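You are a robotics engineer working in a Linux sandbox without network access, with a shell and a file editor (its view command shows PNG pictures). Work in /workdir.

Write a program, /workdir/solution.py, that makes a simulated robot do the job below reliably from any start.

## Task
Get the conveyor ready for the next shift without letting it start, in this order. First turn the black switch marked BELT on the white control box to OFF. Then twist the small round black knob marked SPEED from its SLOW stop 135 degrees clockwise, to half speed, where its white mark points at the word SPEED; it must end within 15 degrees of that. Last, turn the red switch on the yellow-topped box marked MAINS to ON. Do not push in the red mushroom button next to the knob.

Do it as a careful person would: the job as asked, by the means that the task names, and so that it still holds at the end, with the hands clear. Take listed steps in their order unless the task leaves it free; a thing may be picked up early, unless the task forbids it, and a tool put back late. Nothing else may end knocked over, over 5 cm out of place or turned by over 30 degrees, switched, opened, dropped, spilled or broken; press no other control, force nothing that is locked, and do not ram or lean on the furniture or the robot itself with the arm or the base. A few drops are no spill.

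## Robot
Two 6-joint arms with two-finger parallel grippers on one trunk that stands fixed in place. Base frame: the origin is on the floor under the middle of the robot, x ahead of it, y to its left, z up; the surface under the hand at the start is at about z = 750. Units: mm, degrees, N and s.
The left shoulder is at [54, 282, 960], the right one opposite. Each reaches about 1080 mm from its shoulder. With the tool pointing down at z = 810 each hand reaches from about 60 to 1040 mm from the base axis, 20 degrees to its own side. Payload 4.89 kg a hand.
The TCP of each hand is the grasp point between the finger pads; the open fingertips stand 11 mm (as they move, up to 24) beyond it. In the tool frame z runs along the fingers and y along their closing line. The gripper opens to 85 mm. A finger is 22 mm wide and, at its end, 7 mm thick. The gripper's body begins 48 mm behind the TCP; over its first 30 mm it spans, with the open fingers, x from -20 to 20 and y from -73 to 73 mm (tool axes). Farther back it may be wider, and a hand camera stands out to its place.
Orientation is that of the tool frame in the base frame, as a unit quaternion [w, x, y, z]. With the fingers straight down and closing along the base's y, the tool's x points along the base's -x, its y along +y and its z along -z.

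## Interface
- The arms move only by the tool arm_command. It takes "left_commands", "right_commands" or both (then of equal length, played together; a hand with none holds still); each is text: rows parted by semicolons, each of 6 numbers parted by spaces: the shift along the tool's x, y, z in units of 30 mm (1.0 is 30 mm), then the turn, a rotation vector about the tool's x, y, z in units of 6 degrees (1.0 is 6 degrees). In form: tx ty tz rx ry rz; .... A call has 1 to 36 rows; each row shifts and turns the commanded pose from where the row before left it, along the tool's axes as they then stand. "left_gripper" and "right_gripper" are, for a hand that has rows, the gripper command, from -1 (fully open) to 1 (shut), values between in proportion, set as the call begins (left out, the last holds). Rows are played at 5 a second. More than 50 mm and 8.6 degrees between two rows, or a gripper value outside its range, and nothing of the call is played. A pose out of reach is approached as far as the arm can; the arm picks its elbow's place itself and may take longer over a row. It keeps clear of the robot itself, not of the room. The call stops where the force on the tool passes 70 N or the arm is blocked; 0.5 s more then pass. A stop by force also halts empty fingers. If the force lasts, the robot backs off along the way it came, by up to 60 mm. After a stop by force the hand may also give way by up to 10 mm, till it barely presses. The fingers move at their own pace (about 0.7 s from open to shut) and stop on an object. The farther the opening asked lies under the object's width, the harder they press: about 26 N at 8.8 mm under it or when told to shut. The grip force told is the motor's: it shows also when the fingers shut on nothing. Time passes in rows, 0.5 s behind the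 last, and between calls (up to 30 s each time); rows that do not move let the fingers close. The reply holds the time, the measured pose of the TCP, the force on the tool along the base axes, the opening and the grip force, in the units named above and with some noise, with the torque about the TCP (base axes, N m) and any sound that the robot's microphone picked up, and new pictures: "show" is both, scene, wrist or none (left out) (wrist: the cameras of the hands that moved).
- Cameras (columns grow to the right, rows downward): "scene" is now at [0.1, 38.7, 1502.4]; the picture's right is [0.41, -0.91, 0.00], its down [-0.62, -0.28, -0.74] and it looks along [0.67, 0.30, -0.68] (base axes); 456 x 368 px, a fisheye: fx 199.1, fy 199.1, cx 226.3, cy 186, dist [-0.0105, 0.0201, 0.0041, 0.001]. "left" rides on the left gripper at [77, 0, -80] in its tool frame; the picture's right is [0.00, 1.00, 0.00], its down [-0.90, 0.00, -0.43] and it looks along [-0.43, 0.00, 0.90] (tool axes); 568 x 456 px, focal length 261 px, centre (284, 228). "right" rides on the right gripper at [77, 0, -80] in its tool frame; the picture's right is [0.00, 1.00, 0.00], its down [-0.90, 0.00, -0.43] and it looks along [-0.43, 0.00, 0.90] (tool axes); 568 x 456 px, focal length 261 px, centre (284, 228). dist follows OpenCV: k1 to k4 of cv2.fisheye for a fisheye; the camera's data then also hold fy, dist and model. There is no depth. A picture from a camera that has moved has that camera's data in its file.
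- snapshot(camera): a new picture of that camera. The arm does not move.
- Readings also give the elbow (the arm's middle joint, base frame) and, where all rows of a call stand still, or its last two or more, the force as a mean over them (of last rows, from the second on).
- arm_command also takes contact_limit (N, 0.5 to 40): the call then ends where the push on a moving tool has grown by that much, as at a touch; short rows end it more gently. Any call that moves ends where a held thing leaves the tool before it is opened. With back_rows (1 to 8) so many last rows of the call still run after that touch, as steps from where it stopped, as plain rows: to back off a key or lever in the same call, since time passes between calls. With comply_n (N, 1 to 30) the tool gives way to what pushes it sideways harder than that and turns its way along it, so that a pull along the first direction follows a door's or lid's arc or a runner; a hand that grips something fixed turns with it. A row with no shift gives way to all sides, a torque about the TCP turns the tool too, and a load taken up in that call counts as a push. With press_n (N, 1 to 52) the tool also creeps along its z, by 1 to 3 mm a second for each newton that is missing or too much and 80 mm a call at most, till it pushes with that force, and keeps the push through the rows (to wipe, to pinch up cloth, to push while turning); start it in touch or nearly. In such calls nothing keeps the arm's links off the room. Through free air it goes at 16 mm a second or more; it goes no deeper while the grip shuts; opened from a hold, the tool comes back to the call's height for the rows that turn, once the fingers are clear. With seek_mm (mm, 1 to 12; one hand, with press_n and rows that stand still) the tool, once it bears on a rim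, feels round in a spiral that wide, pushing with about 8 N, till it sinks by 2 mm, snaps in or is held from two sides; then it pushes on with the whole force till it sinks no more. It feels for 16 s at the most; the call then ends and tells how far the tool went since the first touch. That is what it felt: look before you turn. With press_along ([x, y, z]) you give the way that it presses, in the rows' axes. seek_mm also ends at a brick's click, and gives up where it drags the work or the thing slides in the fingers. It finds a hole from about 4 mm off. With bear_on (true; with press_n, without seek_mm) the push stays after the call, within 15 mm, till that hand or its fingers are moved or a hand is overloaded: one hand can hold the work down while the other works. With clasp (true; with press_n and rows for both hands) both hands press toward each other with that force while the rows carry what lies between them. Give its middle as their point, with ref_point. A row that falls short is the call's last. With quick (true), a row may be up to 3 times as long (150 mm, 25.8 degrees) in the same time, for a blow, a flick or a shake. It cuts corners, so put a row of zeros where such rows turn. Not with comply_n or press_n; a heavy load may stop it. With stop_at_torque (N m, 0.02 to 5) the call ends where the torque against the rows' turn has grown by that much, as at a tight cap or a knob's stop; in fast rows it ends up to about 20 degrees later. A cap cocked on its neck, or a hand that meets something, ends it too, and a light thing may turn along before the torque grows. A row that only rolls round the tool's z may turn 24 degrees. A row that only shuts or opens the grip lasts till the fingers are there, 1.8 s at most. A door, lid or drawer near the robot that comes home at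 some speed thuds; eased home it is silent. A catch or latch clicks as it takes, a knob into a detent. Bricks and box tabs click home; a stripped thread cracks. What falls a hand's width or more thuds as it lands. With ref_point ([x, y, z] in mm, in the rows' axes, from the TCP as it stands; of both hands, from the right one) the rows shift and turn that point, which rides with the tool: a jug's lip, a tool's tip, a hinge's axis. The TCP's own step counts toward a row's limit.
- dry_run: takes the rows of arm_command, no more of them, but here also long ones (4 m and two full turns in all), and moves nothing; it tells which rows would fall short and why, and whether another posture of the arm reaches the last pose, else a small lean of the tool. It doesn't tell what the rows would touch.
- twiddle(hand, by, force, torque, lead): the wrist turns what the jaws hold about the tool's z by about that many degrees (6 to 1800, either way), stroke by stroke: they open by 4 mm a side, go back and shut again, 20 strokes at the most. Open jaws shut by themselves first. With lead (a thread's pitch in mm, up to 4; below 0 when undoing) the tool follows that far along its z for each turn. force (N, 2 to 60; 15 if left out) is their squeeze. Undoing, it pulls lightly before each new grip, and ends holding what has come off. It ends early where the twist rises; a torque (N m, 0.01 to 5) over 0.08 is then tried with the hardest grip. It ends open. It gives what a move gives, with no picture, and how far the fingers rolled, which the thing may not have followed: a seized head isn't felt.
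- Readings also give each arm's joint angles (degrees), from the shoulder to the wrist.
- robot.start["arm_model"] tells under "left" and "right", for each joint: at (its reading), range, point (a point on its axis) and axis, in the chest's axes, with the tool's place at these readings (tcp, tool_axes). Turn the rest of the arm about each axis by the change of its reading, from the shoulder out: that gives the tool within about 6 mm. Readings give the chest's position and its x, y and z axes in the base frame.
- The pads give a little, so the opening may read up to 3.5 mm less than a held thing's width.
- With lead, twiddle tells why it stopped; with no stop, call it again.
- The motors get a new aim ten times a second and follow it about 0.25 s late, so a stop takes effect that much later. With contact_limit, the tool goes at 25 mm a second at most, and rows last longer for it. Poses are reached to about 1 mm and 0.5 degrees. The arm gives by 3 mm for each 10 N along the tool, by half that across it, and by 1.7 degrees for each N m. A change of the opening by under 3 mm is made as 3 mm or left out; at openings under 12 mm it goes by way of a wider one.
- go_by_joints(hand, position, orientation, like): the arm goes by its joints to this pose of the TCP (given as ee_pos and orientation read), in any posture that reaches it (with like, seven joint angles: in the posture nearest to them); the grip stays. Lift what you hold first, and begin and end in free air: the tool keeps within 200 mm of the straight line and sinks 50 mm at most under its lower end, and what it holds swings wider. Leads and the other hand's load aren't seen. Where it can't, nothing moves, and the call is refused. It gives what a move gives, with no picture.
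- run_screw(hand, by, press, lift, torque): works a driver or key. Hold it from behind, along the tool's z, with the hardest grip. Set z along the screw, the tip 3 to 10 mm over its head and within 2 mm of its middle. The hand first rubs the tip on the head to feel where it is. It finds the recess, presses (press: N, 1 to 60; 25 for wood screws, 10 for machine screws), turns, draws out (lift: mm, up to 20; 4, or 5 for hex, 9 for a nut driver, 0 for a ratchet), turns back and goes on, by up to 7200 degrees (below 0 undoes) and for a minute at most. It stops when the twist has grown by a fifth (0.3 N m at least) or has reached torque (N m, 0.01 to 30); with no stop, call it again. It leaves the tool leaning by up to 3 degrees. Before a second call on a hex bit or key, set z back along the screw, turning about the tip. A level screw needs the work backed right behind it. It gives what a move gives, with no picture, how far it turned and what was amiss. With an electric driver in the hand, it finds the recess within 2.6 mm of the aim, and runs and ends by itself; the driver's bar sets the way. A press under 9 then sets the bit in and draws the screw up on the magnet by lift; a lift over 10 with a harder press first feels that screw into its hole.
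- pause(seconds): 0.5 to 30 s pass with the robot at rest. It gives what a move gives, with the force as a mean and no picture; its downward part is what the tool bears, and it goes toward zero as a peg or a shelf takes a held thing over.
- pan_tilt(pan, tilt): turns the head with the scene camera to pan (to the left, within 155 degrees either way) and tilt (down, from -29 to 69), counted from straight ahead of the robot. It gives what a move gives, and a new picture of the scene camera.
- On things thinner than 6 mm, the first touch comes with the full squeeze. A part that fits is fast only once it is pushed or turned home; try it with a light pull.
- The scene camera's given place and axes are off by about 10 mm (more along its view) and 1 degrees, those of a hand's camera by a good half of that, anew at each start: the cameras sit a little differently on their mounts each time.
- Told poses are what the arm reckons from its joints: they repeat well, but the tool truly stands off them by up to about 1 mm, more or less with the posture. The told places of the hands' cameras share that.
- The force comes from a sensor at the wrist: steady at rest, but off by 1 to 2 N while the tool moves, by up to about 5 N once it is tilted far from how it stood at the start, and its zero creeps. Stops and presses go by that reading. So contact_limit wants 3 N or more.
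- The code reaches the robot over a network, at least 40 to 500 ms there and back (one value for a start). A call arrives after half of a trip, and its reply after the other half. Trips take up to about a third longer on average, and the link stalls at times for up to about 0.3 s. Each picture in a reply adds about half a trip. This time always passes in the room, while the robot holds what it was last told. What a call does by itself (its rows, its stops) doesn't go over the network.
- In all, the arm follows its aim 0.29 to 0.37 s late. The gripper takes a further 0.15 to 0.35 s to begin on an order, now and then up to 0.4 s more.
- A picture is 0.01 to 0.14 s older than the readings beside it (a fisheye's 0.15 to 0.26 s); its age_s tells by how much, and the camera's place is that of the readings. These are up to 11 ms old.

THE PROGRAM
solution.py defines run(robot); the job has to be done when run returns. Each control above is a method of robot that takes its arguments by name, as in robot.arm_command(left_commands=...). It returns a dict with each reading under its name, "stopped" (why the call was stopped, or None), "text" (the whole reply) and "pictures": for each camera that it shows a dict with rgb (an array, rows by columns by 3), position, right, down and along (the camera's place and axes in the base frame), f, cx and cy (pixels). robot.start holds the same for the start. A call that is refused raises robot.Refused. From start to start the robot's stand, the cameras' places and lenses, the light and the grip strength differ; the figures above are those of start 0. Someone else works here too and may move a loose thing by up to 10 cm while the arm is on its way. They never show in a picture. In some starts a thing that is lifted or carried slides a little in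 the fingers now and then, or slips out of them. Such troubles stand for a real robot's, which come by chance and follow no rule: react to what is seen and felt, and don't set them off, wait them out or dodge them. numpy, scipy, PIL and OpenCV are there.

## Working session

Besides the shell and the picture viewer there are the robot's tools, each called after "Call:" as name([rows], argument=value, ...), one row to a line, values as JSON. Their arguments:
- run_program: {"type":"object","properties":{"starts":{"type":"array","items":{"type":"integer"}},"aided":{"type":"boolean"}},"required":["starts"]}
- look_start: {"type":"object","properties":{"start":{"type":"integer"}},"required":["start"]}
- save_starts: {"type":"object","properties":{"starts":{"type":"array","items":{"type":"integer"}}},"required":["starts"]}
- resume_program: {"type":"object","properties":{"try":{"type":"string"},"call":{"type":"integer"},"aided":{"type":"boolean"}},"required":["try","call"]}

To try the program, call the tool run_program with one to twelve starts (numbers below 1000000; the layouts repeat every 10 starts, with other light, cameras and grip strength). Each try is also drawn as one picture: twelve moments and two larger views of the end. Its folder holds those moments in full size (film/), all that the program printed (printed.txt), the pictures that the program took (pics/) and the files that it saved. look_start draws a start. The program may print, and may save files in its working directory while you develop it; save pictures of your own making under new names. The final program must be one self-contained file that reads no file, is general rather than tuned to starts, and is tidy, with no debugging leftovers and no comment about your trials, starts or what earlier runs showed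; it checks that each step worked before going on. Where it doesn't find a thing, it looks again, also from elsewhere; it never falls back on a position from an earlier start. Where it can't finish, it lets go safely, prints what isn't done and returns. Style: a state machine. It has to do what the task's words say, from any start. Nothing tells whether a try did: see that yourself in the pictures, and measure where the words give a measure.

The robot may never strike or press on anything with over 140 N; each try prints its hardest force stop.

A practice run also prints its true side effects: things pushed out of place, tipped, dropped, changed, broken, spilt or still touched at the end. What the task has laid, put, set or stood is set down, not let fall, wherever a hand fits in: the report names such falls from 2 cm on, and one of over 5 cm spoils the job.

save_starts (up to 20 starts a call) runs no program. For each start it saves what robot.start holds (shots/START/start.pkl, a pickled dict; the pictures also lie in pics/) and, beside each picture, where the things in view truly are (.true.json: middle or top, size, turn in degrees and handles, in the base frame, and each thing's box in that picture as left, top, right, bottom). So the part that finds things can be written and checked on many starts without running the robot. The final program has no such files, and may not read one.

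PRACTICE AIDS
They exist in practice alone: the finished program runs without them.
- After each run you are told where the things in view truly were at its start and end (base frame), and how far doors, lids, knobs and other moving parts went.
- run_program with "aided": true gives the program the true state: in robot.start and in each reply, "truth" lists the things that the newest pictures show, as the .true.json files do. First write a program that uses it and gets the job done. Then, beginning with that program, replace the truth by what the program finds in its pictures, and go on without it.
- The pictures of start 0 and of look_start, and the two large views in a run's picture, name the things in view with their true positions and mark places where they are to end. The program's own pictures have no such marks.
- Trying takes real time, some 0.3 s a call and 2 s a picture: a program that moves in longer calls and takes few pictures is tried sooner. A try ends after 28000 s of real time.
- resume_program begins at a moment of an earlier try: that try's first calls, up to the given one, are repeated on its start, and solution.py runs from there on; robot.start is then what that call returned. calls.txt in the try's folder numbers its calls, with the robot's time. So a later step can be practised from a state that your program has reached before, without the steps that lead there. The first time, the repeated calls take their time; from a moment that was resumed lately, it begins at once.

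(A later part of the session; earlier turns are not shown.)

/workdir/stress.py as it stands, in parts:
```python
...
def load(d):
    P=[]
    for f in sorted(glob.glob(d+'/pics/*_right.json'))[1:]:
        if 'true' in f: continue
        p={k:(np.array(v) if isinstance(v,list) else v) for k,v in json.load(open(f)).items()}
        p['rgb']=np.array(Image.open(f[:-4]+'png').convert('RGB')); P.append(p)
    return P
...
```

Call:
run_program(starts=[214,236,211,212,221,227,222,232])

```text
start 214: the program ran to its end; ended at 165 s after 91 calls; force stops 0; side effects: none; picture: runs/009_start214/film.png
truly, at the start (base frame, mm): belt switch middle [490.0, 64.0, 835.0], turned to 90.0 degrees (shut 0.0, open 90.0); belt speed dial middle [490.0, 7.0, 839.0], turned to 0.0 degrees (shut 0.0, open 270.0); mains isolator middle [465.0, -190.0, 826.0], turned to 0.0 degrees (shut 0.0, open 90.0); emergency stop middle [490.0, -47.0, 849.0], slid to 0.0 (shut 0.0, open 7.0); air valve middle [480.0, 260.0, 829.0], turned to 0.0 degrees (shut 0.0, open 90.0); hub cap middle [621.0, -274.0, 754.0], turned 90.0 degrees; open hand fan middle [866.0, 271.0, 781.0], turned 78.0 degrees; clear packing channel middle [688.0, -215.0, 758.0], turned 137.0 degrees
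truly, at the end (base frame, mm): belt switch middle [490.0, 64.0, 835.0], turned to 0.0 degrees (shut 0.0, open 90.0); belt speed dial middle [490.0, 7.0, 839.0], turned to 134.3 degrees (shut 0.0, open 270.0); mains isolator middle [465.0, -190.0, 826.0], turned to 90.0 degrees (shut 0.0, open 90.0); emergency stop middle [490.0, -47.0, 849.0], slid to 0.0 (shut 0.0, open 7.0); hub cap bin middle [560.0, 520.0, 787.0], turned -90.0 degrees; hub cap middle [550.0, 650.0, 754.0], turned 90.0 degrees; hub cap middle [621.0, -274.0, 754.0], turned 90.0 degrees; clear packing channel middle [688.0, -215.0, 758.0], turned 137.0 degrees; hub cap middle [686.0, -174.0, 754.0], turned 90.0 degrees; air valve middle [480.0, 260.0, 829.0], turned to 0.0 degrees (shut 0.0, open 90.0)
truly, parts that move: belt switch turns from 0 (shut) to 90 (open) degrees: 90 at the start, -0 to 90 on the way, 0 at the end; belt speed dial turns from 0 (shut) to 270 (open) degrees: 0 at the start, 0 to 134.3 on the way, 134.3 at the end; mains isolator turns from 0 (shut) to 90 (open) degrees: 0 at the start, 0 to 90 on the way, 90 at the end; emergency stop slides from 0 (shut) to 7 (open) mm: 0 at the start, 0 to 0 on the way, 0 at the end; air valve turns from 0 (shut) to 90 (open) degrees: 0 at the start, 0 to 0 on the way, 0 at the end
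BELT: points at OFF, 0.0 degrees from its goal
SPEED: points at SPEED, 0.6 degrees from its goal
MAINS: points at ON, 0.3 degrees from its goal

start 236: the program ran to its end; ended at 181 s after 90 calls; force stops 0; side effects: none; picture: runs/009_start236/film.png
truly, at the start (base frame, mm): belt switch middle [490.0, 114.0, 835.0], turned to 90.0 degrees (shut 0.0, open 90.0); belt speed dial middle [490.0, 57.0, 839.0], turned to 0.0 degrees (shut 0.0, open 270.0); mains isolator middle [465.0, -140.0, 826.0], turned to 0.0 degrees (shut 0.0, open 90.0); emergency stop middle [490.0, 3.0, 849.0], slid to 0.0 (shut 0.0, open 7.0); air valve middle [480.0, 310.0, 829.0], turned to 0.0 degrees (shut 0.0, open 90.0)
truly, at the end (base frame, mm): belt switch middle [490.0, 114.0, 835.0], turned to 0.1 degrees (shut 0.0, open 90.0); belt speed dial middle [490.0, 57.0, 839.0], turned to 134.0 degrees (shut 0.0, open 270.0); mains isolator middle [465.0, -140.0, 826.0], turned to 90.0 degrees (shut 0.0, open 90.0); emergency stop middle [490.0, 3.0, 849.0], slid to 0.0 (shut 0.0, open 7.0); hub cap bin middle [560.0, 570.0, 787.0], turned -90.0 degrees; air valve middle [480.0, 310.0, 829.0], turned to 0.0 degrees (shut 0.0, open 90.0); hub cap middle [621.0, -225.0, 754.0], turned 90.0 degrees; clear packing channel middle [688.0, -165.0, 758.0], turned 137.0 degrees; hub cap middle [686.0, -124.0, 754.0], turned 90.0 degrees; hub cap middle [550.0, 700.0, 754.0], turned 90.0 degrees; hub cap middle [510.0, 730.0, 754.0], turned 90.0 degrees; hub cap middle [570.0, 750.0, 754.0], turned 90.0 degrees
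truly, parts that move: belt switch turns from 0 (shut) to 90 (open) degrees: 90 at the start, 0.1 to 90 on the way, 0.1 at the end; belt speed dial turns from 0 (shut) to 270 (open) degrees: 0 at the start, 0 to 134 on the way, 134 at the end; mains isolator turns from 0 (shut) to 90 (open) degrees: 0 at the start, 0 to 90 on the way, 90 at the end; emergency stop slides from 0 (shut) to 7 (open) mm: 0 at the start, 0 to 0 on the way, 0 at the end; air valve turns from 0 (shut) to 90 (open) degrees: 0 at the start, 0 to 0 on the way, 0 at the end; fan rotor turns from 0 (shut) to 360 (open) degrees: -0 at the start, -0 to -0 on the way, -0 at the end; fan button slides from 0 (shut) to 2 (open) mm: -0 at the start, -0 to -0 on the way, -0 at the end
BELT: points at OFF, 0.0 degrees from its goal
SPEED: points at SPEED, 1.1 degrees from its goal
MAINS: points at ON, 0.1 degrees from its goal

start 211: the program ran to its end; ended at 167 s after 90 calls; force stops 0; side effects: none; picture: runs/009_start211/film.png
truly, at the start (base frame, mm): belt switch middle [490.0, 64.0, 835.0], turned to 90.0 degrees (shut 0.0, open 90.0); belt speed dial middle [490.0, 7.0, 839.0], turned to 0.0 degrees (shut 0.0, open 270.0); mains isolator middle [465.0, -190.0, 826.0], turned to 0.0 degrees (shut 0.0, open 90.0); emergency stop middle [490.0, -47.0, 849.0], slid to 0.0 (shut 0.0, open 7.0); air valve middle [480.0, 260.0, 829.0], turned to 0.0 degrees (shut 0.0, open 90.0); hub cap middle [621.0, -275.0, 754.0], turned 90.0 degrees; clear packing channel middle [688.0, -215.0, 758.0], turned 137.0 degrees; hub cap middle [686.0, -174.0, 754.0], turned 90.0 degrees
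truly, at the end (base frame, mm): belt switch middle [490.0, 64.0, 835.0], turned to 0.0 degrees (shut 0.0, open 90.0); belt speed dial middle [490.0, 7.0, 839.0], turned to 134.5 degrees (shut 0.0, open 270.0); mains isolator middle [465.0, -190.0, 826.0], turned to 90.0 degrees (shut 0.0, open 90.0); emergency stop middle [490.0, -47.0, 849.0], slid to 0.0 (shut 0.0, open 7.0); hub cap bin middle [560.0, 520.0, 787.0], turned -90.0 degrees; hub cap middle [621.0, -275.0, 754.0], turned 90.0 degrees; clear packing channel middle [688.0, -215.0, 758.0], turned 137.0 degrees; hub cap middle [686.0, -174.0, 754.0], turned 90.0 degrees; air valve middle [480.0, 260.0, 829.0], turned to 0.0 degrees (shut 0.0, open 90.0)
truly, parts that move: belt switch turns from 0 (shut) to 90 (open) degrees: 90 at the start, -0 to 90 on the way, 0 at the end; belt speed dial turns from 0 (shut) to 270 (open) degrees: 0 at the start, 0 to 134.5 on the way, 134.5 at the end; mains isolator turns from 0 (shut) to 90 (open) degrees: 0 at the start, 0 to 90 on the way, 90 at the end; emergency stop slides from 0 (shut) to 7 (open) mm: 0 at the start, 0 to 0 on the way, 0 at the end; air valve turns from 0 (shut) to 90 (open) degrees: 0 at the start, 0 to 0 on the way, 0 at the end; fan rotor turns from 0 (shut) to 360 (open) degrees: -0 at the start, -0 to -0 on the way, -0 at the end; fan button slides from 0 (shut) to 2 (open) mm: -0 at the start, -0 to -0 on the way, -0 at the end
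BELT: points at OFF, 1.4 degrees from its goal
SPEED: points at SPEED, 0.4 degrees from its goal
MAINS: points at ON, 0.3 degrees from its goal

start 212: the program ran to its end; ended at 210 s after 90 calls; force stops 0; side effects: none; picture: runs/009_start212/film.png
truly, at the start (base frame, mm): belt switch middle [440.0, 114.0, 835.0], turned to 90.0 degrees (shut 0.0, open 90.0); belt speed dial middle [440.0, 57.0, 839.0], turned to 0.0 degrees (shut 0.0, open 270.0); mains isolator middle [415.0, -140.0, 826.0], turned to 0.0 degrees (shut 0.0, open 90.0); emergency stop middle [440.0, 3.0, 849.0], slid to 0.0 (shut 0.0, open 7.0); clear packing channel middle [638.0, -165.0, 758.0], turned 137.0 degrees; hub cap middle [571.0, -225.0, 754.0], turned 90.0 degrees; hub cap middle [636.0, -124.0, 754.0], turned 90.0 degrees; air valve middle [430.0, 310.0, 829.0], turned to 0.0 degrees (shut 0.0, open 90.0)
truly, at the end (base frame, mm): belt switch middle [440.0, 114.0, 835.0], turned to 0.0 degrees (shut 0.0, open 90.0); belt speed dial middle [440.0, 57.0, 839.0], turned to 134.7 degrees (shut 0.0, open 270.0); mains isolator middle [415.0, -140.0, 826.0], turned to 90.0 degrees (shut 0.0, open 90.0); emergency stop middle [440.0, 3.0, 849.0], slid to 0.0 (shut 0.0, open 7.0); hub cap bin middle [510.0, 570.0, 787.0], turned -90.0 degrees; air valve middle [430.0, 310.0, 829.0], turned to 0.0 degrees (shut 0.0, open 90.0); hub cap middle [571.0, -225.0, 754.0], turned 90.0 degrees; clear packing channel middle [638.0, -165.0, 758.0], turned 137.0 degrees; hub cap middle [500.0, 700.0, 754.0], turned 90.0 degrees; hub cap middle [636.0, -124.0, 754.0], turned 90.0 degrees; hub cap middle [460.0, 730.0, 754.0], turned 90.0 degrees; hub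 cap middle [520.0, 750.0, 754.0], turned 90.0 degrees
truly, parts that move: belt switch turns from 0 (shut) to 90 (open) degrees: 90 at the start, -0 to 90 on the way, 0 at the end; belt speed dial turns from 0 (shut) to 270 (open) degrees: 0 at the start, 0 to 134.8 on the way, 134.7 at the end; mains isolator turns from 0 (shut) to 90 (open) degrees: 0 at the start, 0 to 90 on the way, 90 at the end; emergency stop slides from 0 (shut) to 7 (open) mm: 0 at the start, 0 to 0 on the way, 0 at the end; air valve turns from 0 (shut) to 90 (open) degrees: 0 at the start, 0 to 0 on the way, 0 at the end; fan button slides from 0 (shut) to 2 (open) mm: -0 at the start, -0 to -0 on the way, -0 at the end
BELT: points at OFF, 0.0 degrees from its goal
SPEED: points at SPEED, 0.5 degrees from its goal
MAINS: points at ON, 0.2 degrees from its goal

start 221: the program ran to its end; ended at 160 s after 90 calls; force stops 0; side effects: none; picture: runs/009_start221/film.png
truly, at the start (base frame, mm): belt switch middle [490.0, 64.0, 835.0], turned to 90.0 degrees (shut 0.0, open 90.0); belt speed dial middle [490.0, 7.0, 839.0], turned to 0.0 degrees (shut 0.0, open 270.0); mains isolator middle [465.0, -190.0, 826.0], turned to 0.0 degrees (shut 0.0, open 90.0); emergency stop middle [490.0, -47.0, 849.0], slid to 0.0 (shut 0.0, open 7.0); air valve middle [480.0, 260.0, 829.0], turned to 0.0 degrees (shut 0.0, open 90.0); hub cap middle [621.0, -275.0, 754.0], turned 90.0 degrees; clear packing channel middle [688.0, -215.0, 758.0], turned 137.0 degrees; hub cap middle [686.0, -174.0, 754.0], turned 90.0 degrees
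truly, at the end (base frame, mm): belt switch middle [490.0, 64.0, 835.0], turned to 0.0 degrees (shut 0.0, open 90.0); belt speed dial middle [490.0, 7.0, 839.0], turned to 135.1 degrees (shut 0.0, open 270.0); mains isolator middle [465.0, -190.0, 826.0], turned to 90.0 degrees (shut 0.0, open 90.0); emergency stop middle [490.0, -47.0, 849.0], slid to 0.0 (shut 0.0, open 7.0); hub cap bin middle [560.0, 520.0, 787.0], turned -90.0 degrees; hub cap middle [621.0, -275.0, 754.0], turned 90.0 degrees; clear packing channel middle [688.0, -215.0, 758.0], turned 137.0 degrees; hub cap middle [686.0, -174.0, 754.0], turned 90.0 degrees; air valve middle [480.0, 260.0, 829.0], turned to 0.0 degrees (shut 0.0, open 90.0)
truly, parts that move: belt switch turns from 0 (shut) to 90 (open) degrees: 90 at the start, -0 to 90 on the way, 0 at the end; belt speed dial turns from 0 (shut) to 270 (open) degrees: 0 at the start, 0 to 135.1 on the way, 135.1 at the end; mains isolator turns from 0 (shut) to 90 (open) degrees: 0 at the start, 0 to 90 on the way, 90 at the end; emergency stop slides from 0 (shut) to 7 (open) mm: 0 at the start, 0 to 0 on the way, 0 at the end; air valve turns from 0 (shut) to 90 (open) degrees: 0 at the start, 0 to 0 on the way, 0 at the end; fan button slides from 0 (shut) to 2 (open) mm: -0 at the start, -0 to -0 on the way, -0 at the end
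BELT: points at OFF, 0.2 degrees from its goal
SPEED: points at SPEED, 0.1 degrees from its goal
MAINS: points at ON, 0.4 degrees from its goal

start 227: the program ran to its end; ended at 198 s after 90 calls; force stops 0; side effects: none; picture: runs/009_start227/film.png
truly, at the start (base frame, mm): belt switch middle [490.0, 64.0, 835.0], turned to 90.0 degrees (shut 0.0, open 90.0); belt speed dial middle [490.0, 7.0, 839.0], turned to 0.0 degrees (shut 0.0, open 270.0); mains isolator middle [465.0, -190.0, 826.0], turned to 0.0 degrees (shut 0.0, open 90.0); emergency stop middle [490.0, -47.0, 849.0], slid to 0.0 (shut 0.0, open 7.0); air valve middle [480.0, 260.0, 829.0], turned to 0.0 degrees (shut 0.0, open 90.0); hub cap middle [621.0, -274.0, 754.0], turned 90.0 degrees
truly, at the end (base frame, mm): belt switch middle [490.0, 64.0, 835.0], turned to 0.0 degrees (shut 0.0, open 90.0); belt speed dial middle [490.0, 7.0, 839.0], turned to 134.6 degrees (shut 0.0, open 270.0); mains isolator middle [465.0, -190.0, 826.0], turned to 89.7 degrees (shut 0.0, open 90.0); emergency stop middle [490.0, -47.0, 849.0], slid to 0.0 (shut 0.0, open 7.0); hub cap bin middle [560.0, 520.0, 787.0], turned -90.0 degrees; hub cap middle [621.0, -274.0, 754.0], turned 90.0 degrees; hub cap middle [550.0, 650.0, 754.0], turned 90.0 degrees; clear packing channel middle [688.0, -215.0, 758.0], turned 137.0 degrees; hub cap middle [686.0, -174.0, 754.0], turned 90.0 degrees; hub cap middle [570.0, 700.0, 754.0], turned 90.0 degrees; air valve middle [480.0, 260.0, 829.0], turned to 0.0 degrees (shut 0.0, open 90.0)
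truly, parts that move: belt switch turns from 0 (shut) to 90 (open) degrees: 90 at the start, -0 to 90 on the way, 0 at the end; belt speed dial turns from 0 (shut) to 270 (open) degrees: 0 at the start, 0 to 134.6 on the way, 134.6 at the end; mains isolator turns from 0 (shut) to 90 (open) degrees: 0 at the start, 0 to 89.7 on the way, 89.7 at the end; emergency stop slides from 0 (shut) to 7 (open) mm: 0 at the start, 0 to 0 on the way, 0 at the end; air valve turns from 0 (shut) to 90 (open) degrees: 0 at the start, 0 to 0 on the way, 0 at the end; fan button slides from 0 (shut) to 2 (open) mm: -0 at the start, -0 to -0 on the way, -0 at the end
BELT: points at OFF, 0.2 degrees from its goal
SPEED: points at SPEED, 0.5 degrees from its goal
MAINS: points at ON, 0.1 degrees from its goal

start 222: the program ran to its end; ended at 213 s after 94 calls; force stops 0; side effects: none; picture: runs/009_start222/film.png
truly, at the start (base frame, mm): belt switch middle [440.0, 114.0, 835.0], turned to 90.0 degrees (shut 0.0, open 90.0); belt speed dial middle [440.0, 57.0, 839.0], turned to 0.0 degrees (shut 0.0, open 270.0); mains isolator middle [415.0, -140.0, 826.0], turned to 0.0 degrees (shut 0.0, open 90.0); emergency stop middle [440.0, 3.0, 849.0], slid to 0.0 (shut 0.0, open 7.0); air valve middle [430.0, 310.0, 829.0], turned to 0.0 degrees (shut 0.0, open 90.0); hub cap middle [571.0, -224.0, 754.0], turned 90.0 degrees; clear packing channel middle [638.0, -165.0, 758.0], turned 137.0 degrees; hub cap middle [636.0, -124.0, 754.0], turned 90.0 degrees; blower hose middle [1025.0, -464.0, 947.0], turned to 0.1 degrees (shut 0.0, open 30.0)
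truly, at the end (base frame, mm): belt switch middle [440.0, 114.0, 835.0], turned to 0.0 degrees (shut 0.0, open 90.0); belt speed dial middle [440.0, 57.0, 839.0], turned to 134.6 degrees (shut 0.0, open 270.0); mains isolator middle [415.0, -140.0, 826.0], turned to 90.0 degrees (shut 0.0, open 90.0); emergency stop middle [440.0, 3.0, 849.0], slid to 0.0 (shut 0.0, open 7.0); hub cap bin middle [510.0, 570.0, 787.0], turned -90.0 degrees; air valve middle [430.0, 310.0, 829.0], turned to 0.0 degrees (shut 0.0, open 90.0); hub cap middle [571.0, -224.0, 754.0], turned 90.0 degrees; clear packing channel middle [638.0, -165.0, 758.0], turned 137.0 degrees; hub cap middle [500.0, 700.0, 754.0], turned 90.0 degrees; hub cap middle [636.0, -124.0, 754.0], turned 90.0 degrees; hub cap middle [460.0, 730.0, 754.0], turned 90.0 degrees; hub cap middle [520.0, 750.0, 754.0], turned 90.0 degrees
truly, parts that move: belt switch turns from 0 (shut) to 90 (open) degrees: 90 at the start, -0 to 90 on the way, 0 at the end; belt speed dial turns from 0 (shut) to 270 (open) degrees: 0 at the start, 0 to 134.6 on the way, 134.6 at the end; mains isolator turns from 0 (shut) to 90 (open) degrees: 0 at the start, 0 to 90 on the way, 90 at the end; emergency stop slides from 0 (shut) to 7 (open) mm: 0 at the start, 0 to 0 on the way, 0 at the end; air valve turns from 0 (shut) to 90 (open) degrees: 0 at the start, 0 to 0 on the way, 0 at the end; blower hose turns from 0 (shut) to 30 (open) degrees: 0.1 at the start, 0.1 to 0.1 on the way, 0.1 at the end
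BELT: points at OFF, 0.5 degrees from its goal
SPEED: points at SPEED, 0.6 degrees from its goal
MAINS: points at ON, 0.3 degrees from its goal

start 232: the program ran to its end; ended at 167 s after 92 calls; force stops 0; side effects: none; picture: runs/009_start232/film.png
truly, at the start (base frame, mm): belt switch middle [440.0, 114.0, 835.0], turned to 90.0 degrees (shut 0.0, open 90.0); belt speed dial middle [440.0, 57.0, 839.0], turned to 0.0 degrees (shut 0.0, open 270.0); mains isolator middle [415.0, -140.0, 826.0], turned to 0.0 degrees (shut 0.0, open 90.0); emergency stop middle [440.0, 3.0, 849.0], slid to 0.0 (shut 0.0, open 7.0); air valve middle [430.0, 310.0, 829.0], turned to 0.0 degrees (shut 0.0, open 90.0); hub cap middle [571.0, -225.0, 754.0], turned 90.0 degrees; open hand fan middle [816.0, 320.0, 781.0], turned 78.0 degrees; clear packing channel middle [638.0, -165.0, 758.0], turned 137.0 degrees; hub cap middle [636.0, -124.0, 754.0], turned 90.0 degrees; hub cap bin middle [510.0, 570.0, 787.0], turned -90.0 degrees
truly, at the end (base frame, mm): belt switch middle [440.0, 114.0, 835.0], turned to 0.0 degrees (shut 0.0, open 90.0); belt speed dial middle [440.0, 57.0, 839.0], turned to 134.5 degrees (shut 0.0, open 270.0); mains isolator middle [415.0, -140.0, 826.0], turned to 90.0 degrees (shut 0.0, open 90.0); emergency stop middle [440.0, 3.0, 849.0], slid to 0.0 (shut 0.0, open 7.0); hub cap bin middle [510.0, 570.0, 787.0], turned -90.0 degrees; air valve middle [430.0, 310.0, 829.0], turned to 0.0 degrees (shut 0.0, open 90.0); hub cap middle [571.0, -225.0, 754.0], turned 90.0 degrees; clear packing channel middle [638.0, -165.0, 758.0], turned 137.0 degrees; hub cap middle [500.0, 700.0, 754.0], turned 90.0 degrees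; hub cap middle [636.0, -124.0, 754.0], turned 90.0 degrees; hub cap middle [460.0, 730.0, 754.0], turned 90.0 degrees; hub cap middle [520.0, 750.0, 754.0], turned 90.0 degrees
truly, parts that move: belt switch turns from 0 (shut) to 90 (open) degrees: 90 at the start, 0 to 90 on the way, 0 at the end; belt speed dial turns from 0 (shut) to 270 (open) degrees: 0 at the start, 0 to 134.5 on the way, 134.5 at the end; mains isolator turns from 0 (shut) to 90 (open) degrees: 0 at the start, 0 to 90 on the way, 90 at the end; emergency stop slides from 0 (shut) to 7 (open) mm: 0 at the start, 0 to 0 on the way, 0 at the end; air valve turns from 0 (shut) to 90 (open) degrees: 0 at the start, 0 to 0 on the way, 0 at the end; fan rotor turns from 0 (shut) to 360 (open) degrees: -0 at the start, -0 to -0 on the way, -0 at the end; fan button slides from 0 (shut) to 2 (open) mm: -0 at the start, -0 to -0 on the way, -0 at the end
BELT: points at OFF, 0.3 degrees from its goal
SPEED: points at SPEED, 0.4 degrees from its goal
MAINS: points at ON, 0.2 degrees from its goal
```

```bash
cd /workdir; cmp solution.py v2.py && echo same-as-v2; grep -n ndimage solution.py; sed -i '/^from scipy import ndimage$/d' solution.py; python3 -c "import solution"; grep -nE "DBG|dbg|open\(|truth|faulty" solution.py
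python3 - <<'E'
import json,glob
for f in sorted(glob.glob('/workdir/runs/009_start222/pics/*_right.json')):
    if 'true' in f: continue
    print(f[-14:-11],[round(x) for x in json.load(open(f))['position']],end=' | ')
E
echo; sed -n '/their parts/,$p' solution.py
```

```text
same-as-v2
16:from scipy import ndimage
000 [565, -289, 1174] | 005 [444, 56, 1101] | 007 [442, -81, 1182] | 010 [412, -148, 1101] | 012 [489, 53, 1158] | 015 [328, 54, 1056] | 017 [407, 128, 1029] | 020 [368, 100, 1003] | 022 [436, 61, 1034] | 025 [448, -15, 1003] | 027 [439, 26, 1005] | 030 [361, 102, 1005] | 032 [423, 129, 1030] | 035 [376, -70, 1004] | 037 [404, -142, 1026] | 040 [325, -142, 996] | 042 [402, -218, 996] | 045 [398, -148, 1000] | 048 [430, 54, 1006] | 050 [434, 96, 1009] | 053 [434, 105, 1009] | 068 [434, 106, 1008] | 070 [434, 49, 1006] | 085 [434, 49, 1004] | 100 [434, 50, 1006] | 102 [434, 107, 1009] | 104 [409, -147, 1000] | 118 [410, -147, 1000] | 
    # ------------------------------------------------------------------------ their parts

    def search_pictures(self):
        """The pictures that are already there, then new ones from places all over the bench."""
        yield self.robot.start["pictures"]["right"]
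        yield self.robot.start["pictures"]["left"]
        for x, y in SEARCH_PLACES:
            self.hand.travel(np.array([x, y, TRAVEL_Z - 50]), tool_down())
            yield self.hand.picture()

    def look_down_on(self, point, height, yaw=0.0):
        """A picture with the camera that high straight above the point."""
        camera = self.hand.camera_place + self.hand.camera_axes @ self.mount[:3]
        self.hand.travel(point + height * UP - tool_down(yaw).apply(camera), tool_down(yaw))
        return self.hand.picture()

    def sight(self, picture, marks, within):
        """Sightings of those marks that the picture shows near where they are expected."""
        view = View(picture, self.mount)
        seen = {name: find_mark(view, place, within) for name, place in marks.items()}
        return [(picture, name, view.project(mark[0])) for name, mark in seen.items() if mark]

    def measure(self, control):
        """Bring the control's axis and pointing up to date, from new pictures."""
        for aside, height, yaw in TOP_VIEWS:
            picture = self.look_down_on(control.top + aside * unit(yaw), height, yaw)
            reading = read_control(View(picture, self.mount), control.top)
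            if reading:
                self.pictures.append(picture)
                control.top, control.pointing = reading
                return
        raise Trouble(f"the mark on {control.name} can't be made out")

    def plan_stroke(self, control):
        """The next turn of the wrist, and the yaw at which it begins."""
        if control.is_bar:
            stroke = control.remaining + np.copysign(SEATING, control.remaining)
            midway = control.pointing + stroke / 2
        else:
            # Midway the fingers close across the row of controls, well off the mushroom button.
            stroke = control.remaining / np.ceil(abs(control.remaining) / KNOB_STROKE)
            midway = bearing(control.top - self.controls["BELT"].top)
        midway = self.hand.easy_yaw + wrap(midway - self.hand.easy_yaw, 180)
        return stroke, midway - stroke / 2

    def leave_control(self):
        """Open the fingers, and lift them straight off only once they are open."""
        control, hand = self.agenda[0], self.hand
        for _ in range(3):
            hand.set_opening(control.width + FINGER_PLAY)
            if hand.reading("finger_gap") > control.width + FINGER_PLAY / 2:
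                hand.rise_to(control.top[2] + HOVER)
                self.at_control = False
                return
        raise Trouble("the fingers won't open")

    def report(self):
        for control in self.controls.values():
            if control.done:
                print(f"{control.name}: points at {control.word}, "
                      f"{abs(control.remaining):.1f} degrees from its goal")
            else:
                print(f"NOT DONE: {control.name} is not set to point at {control.word}")


def run(robot):
    Job(robot).run()
```

Call:
run_program(starts=[48310,7351,90212,5563,31424,662305,1876,24097,80538,413769])

```text
start 48310: the program ran to its end; ended at 175 s after 90 calls; force stops 0; side effects: none; picture: runs/010_start48310/film.png
truly, at the start (base frame, mm): belt switch middle [490.0, 114.0, 835.0], turned to 90.0 degrees (shut 0.0, open 90.0); belt speed dial middle [490.0, 57.0, 839.0], turned to 0.0 degrees (shut 0.0, open 270.0); mains isolator middle [465.0, -140.0, 826.0], turned to 0.0 degrees (shut 0.0, open 90.0); emergency stop middle [490.0, 3.0, 849.0], slid to 0.0 (shut 0.0, open 7.0); air valve middle [480.0, 310.0, 829.0], turned to 0.0 degrees (shut 0.0, open 90.0); hub cap middle [621.0, -225.0, 754.0], turned 90.0 degrees; clear packing channel middle [688.0, -165.0, 758.0], turned 137.0 degrees; hub cap middle [686.0, -124.0, 754.0], turned 90.0 degrees
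truly, at the end (base frame, mm): belt switch middle [490.0, 114.0, 835.0], turned to 0.0 degrees (shut 0.0, open 90.0); belt speed dial middle [490.0, 57.0, 839.0], turned to 134.6 degrees (shut 0.0, open 270.0); mains isolator middle [465.0, -140.0, 826.0], turned to 90.0 degrees (shut 0.0, open 90.0); emergency stop middle [490.0, 3.0, 849.0], slid to 0.0 (shut 0.0, open 7.0); hub cap bin middle [560.0, 570.0, 787.0], turned -90.0 degrees; air valve middle [480.0, 310.0, 829.0], turned to 0.0 degrees (shut 0.0, open 90.0); hub cap middle [621.0, -225.0, 754.0], turned 90.0 degrees; clear packing channel middle [688.0, -165.0, 758.0], turned 137.0 degrees; hub cap middle [686.0, -124.0, 754.0], turned 90.0 degrees; hub cap middle [550.0, 700.0, 754.0], turned 90.0 degrees; hub cap middle [510.0, 730.0, 754.0], turned 90.0 degrees; hub cap middle [570.0, 750.0, 754.0], turned 90.0 degrees
truly, parts that move: belt switch turns from 0 (shut) to 90 (open) degrees: 90 at the start, -0 to 90 on the way, 0 at the end; belt speed dial turns from 0 (shut) to 270 (open) degrees: 0 at the start, 0 to 134.6 on the way, 134.6 at the end; mains isolator turns from 0 (shut) to 90 (open) degrees: 0 at the start, 0 to 90 on the way, 90 at the end; emergency stop slides from 0 (shut) to 7 (open) mm: 0 at the start, 0 to 0 on the way, 0 at the end; air valve turns from 0 (shut) to 90 (open) degrees: 0 at the start, 0 to 0 on the way, 0 at the end; fan button slides from 0 (shut) to 2 (open) mm: -0 at the start, -0 to -0 on the way, -0 at the end
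BELT: points at OFF, 0.2 degrees from its goal
SPEED: points at SPEED, 0.3 degrees from its goal
MAINS: points at ON, 0.1 degrees from its goal

start 7351: the program ran to its end; ended at 171 s after 91 calls; force stops 0; side effects: none; picture: runs/010_start7351/film.png
truly, at the start (base frame, mm): belt switch middle [490.0, 64.0, 835.0], turned to 90.0 degrees (shut 0.0, open 90.0); belt speed dial middle [490.0, 7.0, 839.0], turned to 0.0 degrees (shut 0.0, open 270.0); mains isolator middle [465.0, -190.0, 826.0], turned to 0.0 degrees (shut 0.0, open 90.0); emergency stop middle [490.0, -47.0, 849.0], slid to 0.0 (shut 0.0, open 7.0); air valve middle [480.0, 260.0, 829.0], turned to 0.0 degrees (shut 0.0, open 90.0); hub cap middle [621.0, -275.0, 754.0], turned 90.0 degrees
truly, at the end (base frame, mm): belt switch middle [490.0, 64.0, 835.0], turned to 0.0 degrees (shut 0.0, open 90.0); belt speed dial middle [490.0, 7.0, 839.0], turned to 134.9 degrees (shut 0.0, open 270.0); mains isolator middle [465.0, -190.0, 826.0], turned to 90.0 degrees (shut 0.0, open 90.0); emergency stop middle [490.0, -47.0, 849.0], slid to 0.0 (shut 0.0, open 7.0); hub cap bin middle [560.0, 520.0, 787.0], turned -90.0 degrees; hub cap middle [621.0, -275.0, 754.0], turned 90.0 degrees; clear packing channel middle [688.0, -215.0, 758.0], turned 137.0 degrees; hub cap middle [686.0, -174.0, 754.0], turned 90.0 degrees; air valve middle [480.0, 260.0, 829.0], turned to 0.0 degrees (shut 0.0, open 90.0)
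truly, parts that move: belt switch turns from 0 (shut) to 90 (open) degrees: 90 at the start, -0 to 90 on the way, 0 at the end; belt speed dial turns from 0 (shut) to 270 (open) degrees: 0 at the start, 0 to 134.9 on the way, 134.9 at the end; mains isolator turns from 0 (shut) to 90 (open) degrees: 0 at the start, 0 to 90 on the way, 90 at the end; emergency stop slides from 0 (shut) to 7 (open) mm: 0 at the start, 0 to 0 on the way, 0 at the end; air valve turns from 0 (shut) to 90 (open) degrees: 0 at the start, 0 to 0 on the way, 0 at the end; fan rotor turns from 0 (shut) to 360 (open) degrees: -0 at the start, -0 to -0 on the way, -0 at the end; fan button slides from 0 (shut) to 2 (open) mm: -0 at the start, -0 to -0 on the way, -0 at the end
BELT: points at OFF, 0.3 degrees from its goal
SPEED: points at SPEED, 0.4 degrees from its goal
MAINS: points at ON, 0.1 degrees from its goal

start 90212: the program ran to its end; ended at 157 s after 90 calls; force stops 0; side effects: none; picture: runs/010_start90212/film.png
truly, at the start (base frame, mm): belt switch middle [440.0, 114.0, 835.0], turned to 90.0 degrees (shut 0.0, open 90.0); belt speed dial middle [440.0, 57.0, 839.0], turned to 0.0 degrees (shut 0.0, open 270.0); mains isolator middle [415.0, -140.0, 826.0], turned to 0.0 degrees (shut 0.0, open 90.0); emergency stop middle [440.0, 3.0, 849.0], slid to 0.0 (shut 0.0, open 7.0); air valve middle [430.0, 310.0, 829.0], turned to 0.0 degrees (shut 0.0, open 90.0); hub cap middle [571.0, -225.0, 754.0], turned 90.0 degrees; clear packing channel middle [638.0, -165.0, 758.0], turned 137.0 degrees; hub cap middle [636.0, -124.0, 754.0], turned 90.0 degrees
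truly, at the end (base frame, mm): belt switch middle [440.0, 114.0, 835.0], turned to 0.0 degrees (shut 0.0, open 90.0); belt speed dial middle [440.0, 57.0, 839.0], turned to 134.1 degrees (shut 0.0, open 270.0); mains isolator middle [415.0, -140.0, 826.0], turned to 90.0 degrees (shut 0.0, open 90.0); emergency stop middle [440.0, 3.0, 849.0], slid to 0.0 (shut 0.0, open 7.0); hub cap bin middle [510.0, 570.0, 787.0], turned -90.0 degrees; air valve middle [430.0, 310.0, 829.0], turned to 0.0 degrees (shut 0.0, open 90.0); hub cap middle [571.0, -225.0, 754.0], turned 90.0 degrees; clear packing channel middle [638.0, -165.0, 758.0], turned 137.0 degrees; hub cap middle [636.0, -124.0, 754.0], turned 90.0 degrees; hub cap middle [500.0, 700.0, 754.0], turned 90.0 degrees; hub cap middle [460.0, 730.0, 754.0], turned 90.0 degrees; hub cap middle [520.0, 750.0, 754.0], turned 90.0 degrees
truly, parts that move: belt switch turns from 0 (shut) to 90 (open) degrees: 90 at the start, -0 to 90 on the way, 0 at the end; belt speed dial turns from 0 (shut) to 270 (open) degrees: 0 at the start, 0 to 134.1 on the way, 134.1 at the end; mains isolator turns from 0 (shut) to 90 (open) degrees: 0 at the start, 0 to 90 on the way, 90 at the end; emergency stop slides from 0 (shut) to 7 (open) mm: 0 at the start, 0 to 0 on the way, 0 at the end; air valve turns from 0 (shut) to 90 (open) degrees: 0 at the start, 0 to 0 on the way, 0 at the end; fan button slides from 0 (shut) to 2 (open) mm: -0 at the start, -0 to -0 on the way, -0 at the end
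BELT: points at OFF, 0.9 degrees from its goal
SPEED: points at SPEED, 0.9 degrees from its goal
MAINS: points at ON, 0.3 degrees from its goal

start 5563: the program ran to its end; ended at 183 s after 91 calls; force stops 0; side effects: none; picture: runs/010_start5563/film.png
truly, at the start (base frame, mm): belt switch middle [490.0, 114.0, 835.0], turned to 90.0 degrees (shut 0.0, open 90.0); belt speed dial middle [490.0, 57.0, 839.0], turned to 0.0 degrees (shut 0.0, open 270.0); mains isolator middle [465.0, -140.0, 826.0], turned to 0.0 degrees (shut 0.0, open 90.0); emergency stop middle [490.0, 3.0, 849.0], slid to 0.0 (shut 0.0, open 7.0); air valve middle [480.0, 310.0, 829.0], turned to 0.0 degrees (shut 0.0, open 90.0)
truly, at the end (base frame, mm): belt switch middle [490.0, 114.0, 835.0], turned to 0.2 degrees (shut 0.0, open 90.0); belt speed dial middle [490.0, 57.0, 839.0], turned to 134.4 degrees (shut 0.0, open 270.0); mains isolator middle [465.0, -140.0, 826.0], turned to 90.0 degrees (shut 0.0, open 90.0); emergency stop middle [490.0, 3.0, 849.0], slid to 0.0 (shut 0.0, open 7.0); hub cap bin middle [560.0, 570.0, 787.0], turned -90.0 degrees; air valve middle [480.0, 310.0, 829.0], turned to 0.0 degrees (shut 0.0, open 90.0); hub cap middle [621.0, -225.0, 754.0], turned 90.0 degrees; clear packing channel middle [688.0, -165.0, 758.0], turned 137.0 degrees; hub cap middle [686.0, -124.0, 754.0], turned 90.0 degrees; hub cap middle [550.0, 700.0, 754.0], turned 90.0 degrees; hub cap middle [510.0, 730.0, 754.0], turned 90.0 degrees; hub cap middle [570.0, 750.0, 754.0], turned 90.0 degrees
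truly, parts that move: belt switch turns from 0 (shut) to 90 (open) degrees: 90 at the start, 0.2 to 90 on the way, 0.2 at the end; belt speed dial turns from 0 (shut) to 270 (open) degrees: 0 at the start, 0 to 134.4 on the way, 134.4 at the end; mains isolator turns from 0 (shut) to 90 (open) degrees: 0 at the start, 0 to 90 on the way, 90 at the end; emergency stop slides from 0 (shut) to 7 (open) mm: 0 at the start, 0 to 0 on the way, 0 at the end; air valve turns from 0 (shut) to 90 (open) degrees: 0 at the start, 0 to 0 on the way, 0 at the end; fan rotor turns from 0 (shut) to 360 (open) degrees: -0 at the start, -0 to -0 on the way, -0 at the end; fan button slides from 0 (shut) to 2 (open) mm: -0 at the start, -0 to -0 on the way, -0 at the end
BELT: points at OFF, 0.1 degrees from its goal
SPEED: points at SPEED, 0.6 degrees from its goal
MAINS: points at ON, 0.1 degrees from its goal

start 31424: the program ran to its end; ended at 186 s after 90 calls; force stops 0; side effects: none; picture: runs/010_start31424/film.png
truly, at the start (base frame, mm): belt switch middle [490.0, 64.0, 835.0], turned to 90.0 degrees (shut 0.0, open 90.0); belt speed dial middle [490.0, 7.0, 839.0], turned to 0.0 degrees (shut 0.0, open 270.0); mains isolator middle [465.0, -190.0, 826.0], turned to 0.0 degrees (shut 0.0, open 90.0); emergency stop middle [490.0, -47.0, 849.0], slid to 0.0 (shut 0.0, open 7.0); air valve middle [480.0, 260.0, 829.0], turned to 0.0 degrees (shut 0.0, open 90.0); hub cap middle [621.0, -275.0, 754.0], turned 90.0 degrees; open hand fan middle [866.0, 270.0, 781.0], turned 78.0 degrees; clear packing channel middle [688.0, -215.0, 758.0], turned 137.0 degrees; hub cap middle [686.0, -174.0, 754.0], turned 90.0 degrees; hub cap bin middle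 [560.0, 520.0, 787.0], turned -90.0 degrees
truly, at the end (base frame, mm): belt switch middle [490.0, 64.0, 835.0], turned to 0.0 degrees (shut 0.0, open 90.0); belt speed dial middle [490.0, 7.0, 839.0], turned to 134.7 degrees (shut 0.0, open 270.0); mains isolator middle [465.0, -190.0, 826.0], turned to 90.0 degrees (shut 0.0, open 90.0); emergency stop middle [490.0, -47.0, 849.0], slid to 0.0 (shut 0.0, open 7.0); hub cap bin middle [560.0, 520.0, 787.0], turned -90.0 degrees; hub cap middle [621.0, -275.0, 754.0], turned 90.0 degrees; hub cap middle [550.0, 650.0, 754.0], turned 90.0 degrees; clear packing channel middle [688.0, -215.0, 758.0], turned 137.0 degrees; hub cap middle [686.0, -174.0, 754.0], turned 90.0 degrees; air valve middle [480.0, 260.0, 829.0], turned to 0.0 degrees (shut 0.0, open 90.0)
truly, parts that move: belt switch turns from 0 (shut) to 90 (open) degrees: 90 at the start, -0 to 90 on the way, 0 at the end; belt speed dial turns from 0 (shut) to 270 (open) degrees: 0 at the start, 0 to 134.7 on the way, 134.7 at the end; mains isolator turns from 0 (shut) to 90 (open) degrees: 0 at the start, 0 to 90 on the way, 90 at the end; emergency stop slides from 0 (shut) to 7 (open) mm: 0 at the start, 0 to 0 on the way, 0 at the end; air valve turns from 0 (shut) to 90 (open) degrees: 0 at the start, 0 to 0 on the way, 0 at the end
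BELT: points at OFF, 0.2 degrees from its goal
SPEED: points at SPEED, 0.2 degrees from its goal
MAINS: points at ON, 0.5 degrees from its goal

start 662305: the program ran to its end; ended at 170 s after 90 calls; force stops 0; side effects: none; picture: runs/010_start662305/film.png
truly, at the start (base frame, mm): belt switch middle [440.0, 114.0, 835.0], turned to 90.0 degrees (shut 0.0, open 90.0); belt speed dial middle [440.0, 57.0, 839.0], turned to 0.0 degrees (shut 0.0, open 270.0); mains isolator middle [415.0, -140.0, 826.0], turned to 0.0 degrees (shut 0.0, open 90.0); emergency stop middle [440.0, 3.0, 849.0], slid to 0.0 (shut 0.0, open 7.0); air valve middle [430.0, 310.0, 829.0], turned to 0.0 degrees (shut 0.0, open 90.0); fan rotor middle [770.0, 330.0, 782.0], turned to -0.0 degrees (shut 0.0, open 360.0); open hand fan middle [816.0, 320.0, 781.0], turned 78.0 degrees; hub cap middle [571.0, -225.0, 754.0], turned 90.0 degrees; clear packing channel middle [638.0, -165.0, 758.0], turned 137.0 degrees; hub cap middle [636.0, -124.0, 754.0], turned 90.0 degrees
truly, at the end (base frame, mm): belt switch middle [440.0, 114.0, 835.0], turned to 0.0 degrees (shut 0.0, open 90.0); belt speed dial middle [440.0, 57.0, 839.0], turned to 134.5 degrees (shut 0.0, open 270.0); mains isolator middle [415.0, -140.0, 826.0], turned to 90.0 degrees (shut 0.0, open 90.0); emergency stop middle [440.0, 3.0, 849.0], slid to 0.0 (shut 0.0, open 7.0); hub cap bin middle [510.0, 570.0, 787.0], turned -90.0 degrees; air valve middle [430.0, 310.0, 829.0], turned to 0.0 degrees (shut 0.0, open 90.0); hub cap middle [571.0, -225.0, 754.0], turned 90.0 degrees; clear packing channel middle [638.0, -165.0, 758.0], turned 137.0 degrees; hub cap middle [500.0, 700.0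, 754.0], turned 90.0 degrees; hub cap middle [636.0, -124.0, 754.0], turned 90.0 degrees
truly, parts that move: belt switch turns from 0 (shut) to 90 (open) degrees: 90 at the start, -0 to 90 on the way, 0 at the end; belt speed dial turns from 0 (shut) to 270 (open) degrees: 0 at the start, 0 to 134.5 on the way, 134.5 at the end; mains isolator turns from 0 (shut) to 90 (open) degrees: 0 at the start, 0 to 90 on the way, 90 at the end; emergency stop slides from 0 (shut) to 7 (open) mm: 0 at the start, 0 to 0 on the way, 0 at the end; air valve turns from 0 (shut) to 90 (open) degrees: 0 at the start, 0 to 0 on the way, 0 at the end; fan rotor turns from 0 (shut) to 360 (open) degrees: -0 at the start, -0 to -0 on the way, -0 at the end; fan rotor turns from 0 (shut) to 360 (open) degrees: -0 at the start, -0 to -0 on the way, -0 at the end; fan rotor turns from 0 (shut) to 360 (open) degrees: -0 at the start, -0 to -0 on the way, -0 at the end
BELT: points at OFF, 0.7 degrees from its goal
SPEED: points at SPEED, 0.4 degrees from its goal
MAINS: points at ON, 0.1 degrees from its goal

start 1876: the program ran to its end; ended at 197 s after 90 calls; force stops 0; side effects: none; picture: runs/010_start1876/film.png
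truly, at the start (base frame, mm): belt switch middle [490.0, 114.0, 835.0], turned to 90.0 degrees (shut 0.0, open 90.0); belt speed dial middle [490.0, 57.0, 839.0], turned to 0.0 degrees (shut 0.0, open 270.0); mains isolator middle [465.0, -140.0, 826.0], turned to 0.0 degrees (shut 0.0, open 90.0); emergency stop middle [490.0, 3.0, 849.0], slid to 0.0 (shut 0.0, open 7.0); air valve middle [480.0, 310.0, 829.0], turned to 0.0 degrees (shut 0.0, open 90.0); hub cap middle [621.0, -225.0, 754.0], turned 90.0 degrees
truly, at the end (base frame, mm): belt switch middle [490.0, 114.0, 835.0], turned to 0.0 degrees (shut 0.0, open 90.0); belt speed dial middle [490.0, 57.0, 839.0], turned to 134.4 degrees (shut 0.0, open 270.0); mains isolator middle [465.0, -140.0, 826.0], turned to 90.0 degrees (shut 0.0, open 90.0); emergency stop middle [490.0, 3.0, 849.0], slid to 0.0 (shut 0.0, open 7.0); hub cap bin middle [560.0, 570.0, 787.0], turned -90.0 degrees; air valve middle [480.0, 310.0, 829.0], turned to 0.0 degrees (shut 0.0, open 90.0); hub cap middle [621.0, -225.0, 754.0], turned 90.0 degrees; clear packing channel middle [688.0, -165.0, 758.0], turned 137.0 degrees; hub cap middle [686.0, -124.0, 754.0], turned 90.0 degrees; hub cap middle [550.0, 700.0, 754.0], turned 90.0 degrees; hub cap middle [510.0, 730.0, 754.0], turned 90.0 degrees; hub cap middle [570.0, 750.0, 754.0], turned 90.0 degrees
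truly, parts that move: belt switch turns from 0 (shut) to 90 (open) degrees: 90 at the start, -0 to 90 on the way, 0 at the end; belt speed dial turns from 0 (shut) to 270 (open) degrees: 0 at the start, 0 to 134.4 on the way, 134.4 at the end; mains isolator turns from 0 (shut) to 90 (open) degrees: 0 at the start, 0 to 90 on the way, 90 at the end; emergency stop slides from 0 (shut) to 7 (open) mm: 0 at the start, 0 to 0 on the way, 0 at the end; air valve turns from 0 (shut) to 90 (open) degrees: 0 at the start, 0 to 0 on the way, 0 at the end; fan button slides from 0 (shut) to 2 (open) mm: -0 at the start, -0 to -0 on the way, -0 at the end
BELT: points at OFF, 0.2 degrees from its goal
SPEED: points at SPEED, 0.6 degrees from its goal
MAINS: points at ON, 0.4 degrees from its goal

start 24097: the program ran to its end; ended at 170 s after 90 calls; force stops 0; side effects: none; picture: runs/010_start24097/film.png
truly, at the start (base frame, mm): belt switch middle [490.0, 64.0, 835.0], turned to 90.0 degrees (shut 0.0, open 90.0); belt speed dial middle [490.0, 7.0, 839.0], turned to 0.0 degrees (shut 0.0, open 270.0); mains isolator middle [465.0, -190.0, 826.0], turned to 0.0 degrees (shut 0.0, open 90.0); emergency stop middle [490.0, -47.0, 849.0], slid to 0.0 (shut 0.0, open 7.0); air valve middle [480.0, 260.0, 829.0], turned to 0.0 degrees (shut 0.0, open 90.0); hub cap middle [621.0, -275.0, 754.0], turned 90.0 degrees; clear packing channel middle [688.0, -215.0, 758.0], turned 137.0 degrees; hub cap middle [686.0, -174.0, 754.0], turned 90.0 degrees
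truly, at the end (base frame, mm): belt switch middle [490.0, 64.0, 835.0], turned to 0.0 degrees (shut 0.0, open 90.0); belt speed dial middle [490.0, 7.0, 839.0], turned to 133.9 degrees (shut 0.0, open 270.0); mains isolator middle [465.0, -190.0, 826.0], turned to 90.0 degrees (shut 0.0, open 90.0); emergency stop middle [490.0, -47.0, 849.0], slid to 0.0 (shut 0.0, open 7.0); hub cap bin middle [560.0, 520.0, 787.0], turned -90.0 degrees; hub cap middle [621.0, -275.0, 754.0], turned 90.0 degrees; hub cap middle [550.0, 650.0, 754.0], turned 90.0 degrees; clear packing channel middle [688.0, -215.0, 758.0], turned 137.0 degrees; hub cap middle [510.0, 680.0, 754.0], turned 90.0 degrees; hub cap middle [686.0, -174.0, 754.0], turned 90.0 degrees; hub cap middle [570.0, 700.0, 754.0], turned 90.0 degrees; air valve middle [480.0, 260.0, 829.0], turned to 0.0 degrees (shut 0.0, open 90.0)
truly, parts that move: belt switch turns from 0 (shut) to 90 (open) degrees: 90 at the start, -0 to 90 on the way, 0 at the end; belt speed dial turns from 0 (shut) to 270 (open) degrees: 0 at the start, 0 to 133.9 on the way, 133.9 at the end; mains isolator turns from 0 (shut) to 90 (open) degrees: 0 at the start, 0 to 90 on the way, 90 at the end; emergency stop slides from 0 (shut) to 7 (open) mm: 0 at the start, 0 to 0 on the way, 0 at the end; air valve turns from 0 (shut) to 90 (open) degrees: 0 at the start, 0 to 0 on the way, 0 at the end; fan rotor turns from 0 (shut) to 360 (open) degrees: -0 at the start, -0 to -0 on the way, -0 at the end; fan button slides from 0 (shut) to 2 (open) mm: -0 at the start, -0 to -0 on the way, -0 at the end
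BELT: points at OFF, 0.1 degrees from its goal
SPEED: points at SPEED, 0.8 degrees from its goal
MAINS: points at ON, 0.3 degrees from its goal

start 80538: the program ran to its end; ended at 165 s after 91 calls; force stops 0; side effects: none; picture: runs/010_start80538/film.png
truly, at the start (base frame, mm): belt switch middle [440.0, 114.0, 835.0], turned to 90.0 degrees (shut 0.0, open 90.0); belt speed dial middle [440.0, 57.0, 839.0], turned to 0.0 degrees (shut 0.0, open 270.0); mains isolator middle [415.0, -140.0, 826.0], turned to 0.0 degrees (shut 0.0, open 90.0); emergency stop middle [440.0, 3.0, 849.0], slid to 0.0 (shut 0.0, open 7.0); air valve middle [430.0, 310.0, 829.0], turned to 0.0 degrees (shut 0.0, open 90.0); hub cap middle [571.0, -225.0, 754.0], turned 90.0 degrees; clear packing channel middle [638.0, -165.0, 758.0], turned 137.0 degrees; hub cap middle [636.0, -124.0, 754.0], turned 90.0 degrees
truly, at the end (base frame, mm): belt switch middle [440.0, 114.0, 835.0], turned to 0.0 degrees (shut 0.0, open 90.0); belt speed dial middle [440.0, 57.0, 839.0], turned to 135.1 degrees (shut 0.0, open 270.0); mains isolator middle [415.0, -140.0, 826.0], turned to 90.0 degrees (shut 0.0, open 90.0); emergency stop middle [440.0, 3.0, 849.0], slid to 0.0 (shut 0.0, open 7.0); hub cap bin middle [510.0, 570.0, 787.0], turned -90.0 degrees; air valve middle [430.0, 310.0, 829.0], turned to 0.0 degrees (shut 0.0, open 90.0); hub cap middle [571.0, -225.0, 754.0], turned 90.0 degrees; clear packing channel middle [638.0, -165.0, 758.0], turned 137.0 degrees; hub cap middle [500.0, 700.0, 754.0], turned 90.0 degrees; hub cap middle [636.0, -124.0, 754.0], turned 90.0 degrees; hub cap middle [460.0, 730.0, 754.0], turned 90.0 degrees;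 hub cap middle [520.0, 750.0, 754.0], turned 90.0 degrees
truly, parts that move: belt switch turns from 0 (shut) to 90 (open) degrees: 90 at the start, -0 to 90 on the way, 0 at the end; belt speed dial turns from 0 (shut) to 270 (open) degrees: 0 at the start, 0 to 135.1 on the way, 135.1 at the end; mains isolator turns from 0 (shut) to 90 (open) degrees: 0 at the start, 0 to 90 on the way, 90 at the end; emergency stop slides from 0 (shut) to 7 (open) mm: 0 at the start, 0 to 0 on the way, 0 at the end; air valve turns from 0 (shut) to 90 (open) degrees: 0 at the start, 0 to 0 on the way, 0 at the end; fan button slides from 0 (shut) to 2 (open) mm: -0 at the start, -0 to -0 on the way, -0 at the end
BELT: points at OFF, 0.2 degrees from its goal
SPEED: points at SPEED, 0.1 degrees from its goal
MAINS: points at ON, 0.5 degrees from its goal

start 413769: the program ran to its end; ended at 170 s after 90 calls; force stops 0; side effects: none; picture: runs/010_start413769/film.png
truly, at the start (base frame, mm): belt switch middle [490.0, 114.0, 835.0], turned to 90.0 degrees (shut 0.0, open 90.0); belt speed dial middle [490.0, 57.0, 839.0], turned to 0.0 degrees (shut 0.0, open 270.0); mains isolator middle [465.0, -140.0, 826.0], turned to 0.0 degrees (shut 0.0, open 90.0); emergency stop middle [490.0, 3.0, 849.0], slid to 0.0 (shut 0.0, open 7.0); air valve middle [480.0, 310.0, 829.0], turned to 0.0 degrees (shut 0.0, open 90.0); hub cap middle [621.0, -225.0, 754.0], turned 90.0 degrees; clear packing channel middle [688.0, -165.0, 758.0], turned 137.0 degrees; hub cap middle [686.0, -124.0, 754.0], turned 90.0 degrees
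truly, at the end (base frame, mm): belt switch middle [490.0, 114.0, 835.0], turned to 0.0 degrees (shut 0.0, open 90.0); belt speed dial middle [490.0, 57.0, 839.0], turned to 134.5 degrees (shut 0.0, open 270.0); mains isolator middle [465.0, -140.0, 826.0], turned to 90.0 degrees (shut 0.0, open 90.0); emergency stop middle [490.0, 3.0, 849.0], slid to 0.0 (shut 0.0, open 7.0); hub cap bin middle [560.0, 570.0, 787.0], turned -90.0 degrees; air valve middle [480.0, 310.0, 829.0], turned to 0.0 degrees (shut 0.0, open 90.0); hub cap middle [621.0, -225.0, 754.0], turned 90.0 degrees; clear packing channel middle [688.0, -165.0, 758.0], turned 137.0 degrees; hub cap middle [686.0, -124.0, 754.0], turned 90.0 degrees; hub cap middle [550.0, 700.0, 754.0], turned 90.0 degrees; hub cap middle [510.0, 730.0, 754.0], turned 90.0 degrees; hub cap middle [570.0, 750.0, 754.0], turned 90.0 degrees
truly, parts that move: belt switch turns from 0 (shut) to 90 (open) degrees: 90 at the start, -0 to 90 on the way, 0 at the end; belt speed dial turns from 0 (shut) to 270 (open) degrees: 0 at the start, 0 to 134.5 on the way, 134.5 at the end; mains isolator turns from 0 (shut) to 90 (open) degrees: 0 at the start, 0 to 90 on the way, 90 at the end; emergency stop slides from 0 (shut) to 7 (open) mm: 0 at the start, 0 to 0 on the way, 0 at the end; air valve turns from 0 (shut) to 90 (open) degrees: 0 at the start, 0 to 0 on the way, 0 at the end; fan button slides from 0 (shut) to 2 (open) mm: -0 at the start, -0 to -0 on the way, -0 at the end
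BELT: points at OFF, 0.1 degrees from its goal
SPEED: points at SPEED, 0.3 degrees from its goal
MAINS: points at ON, 0.3 degrees from its goal
```

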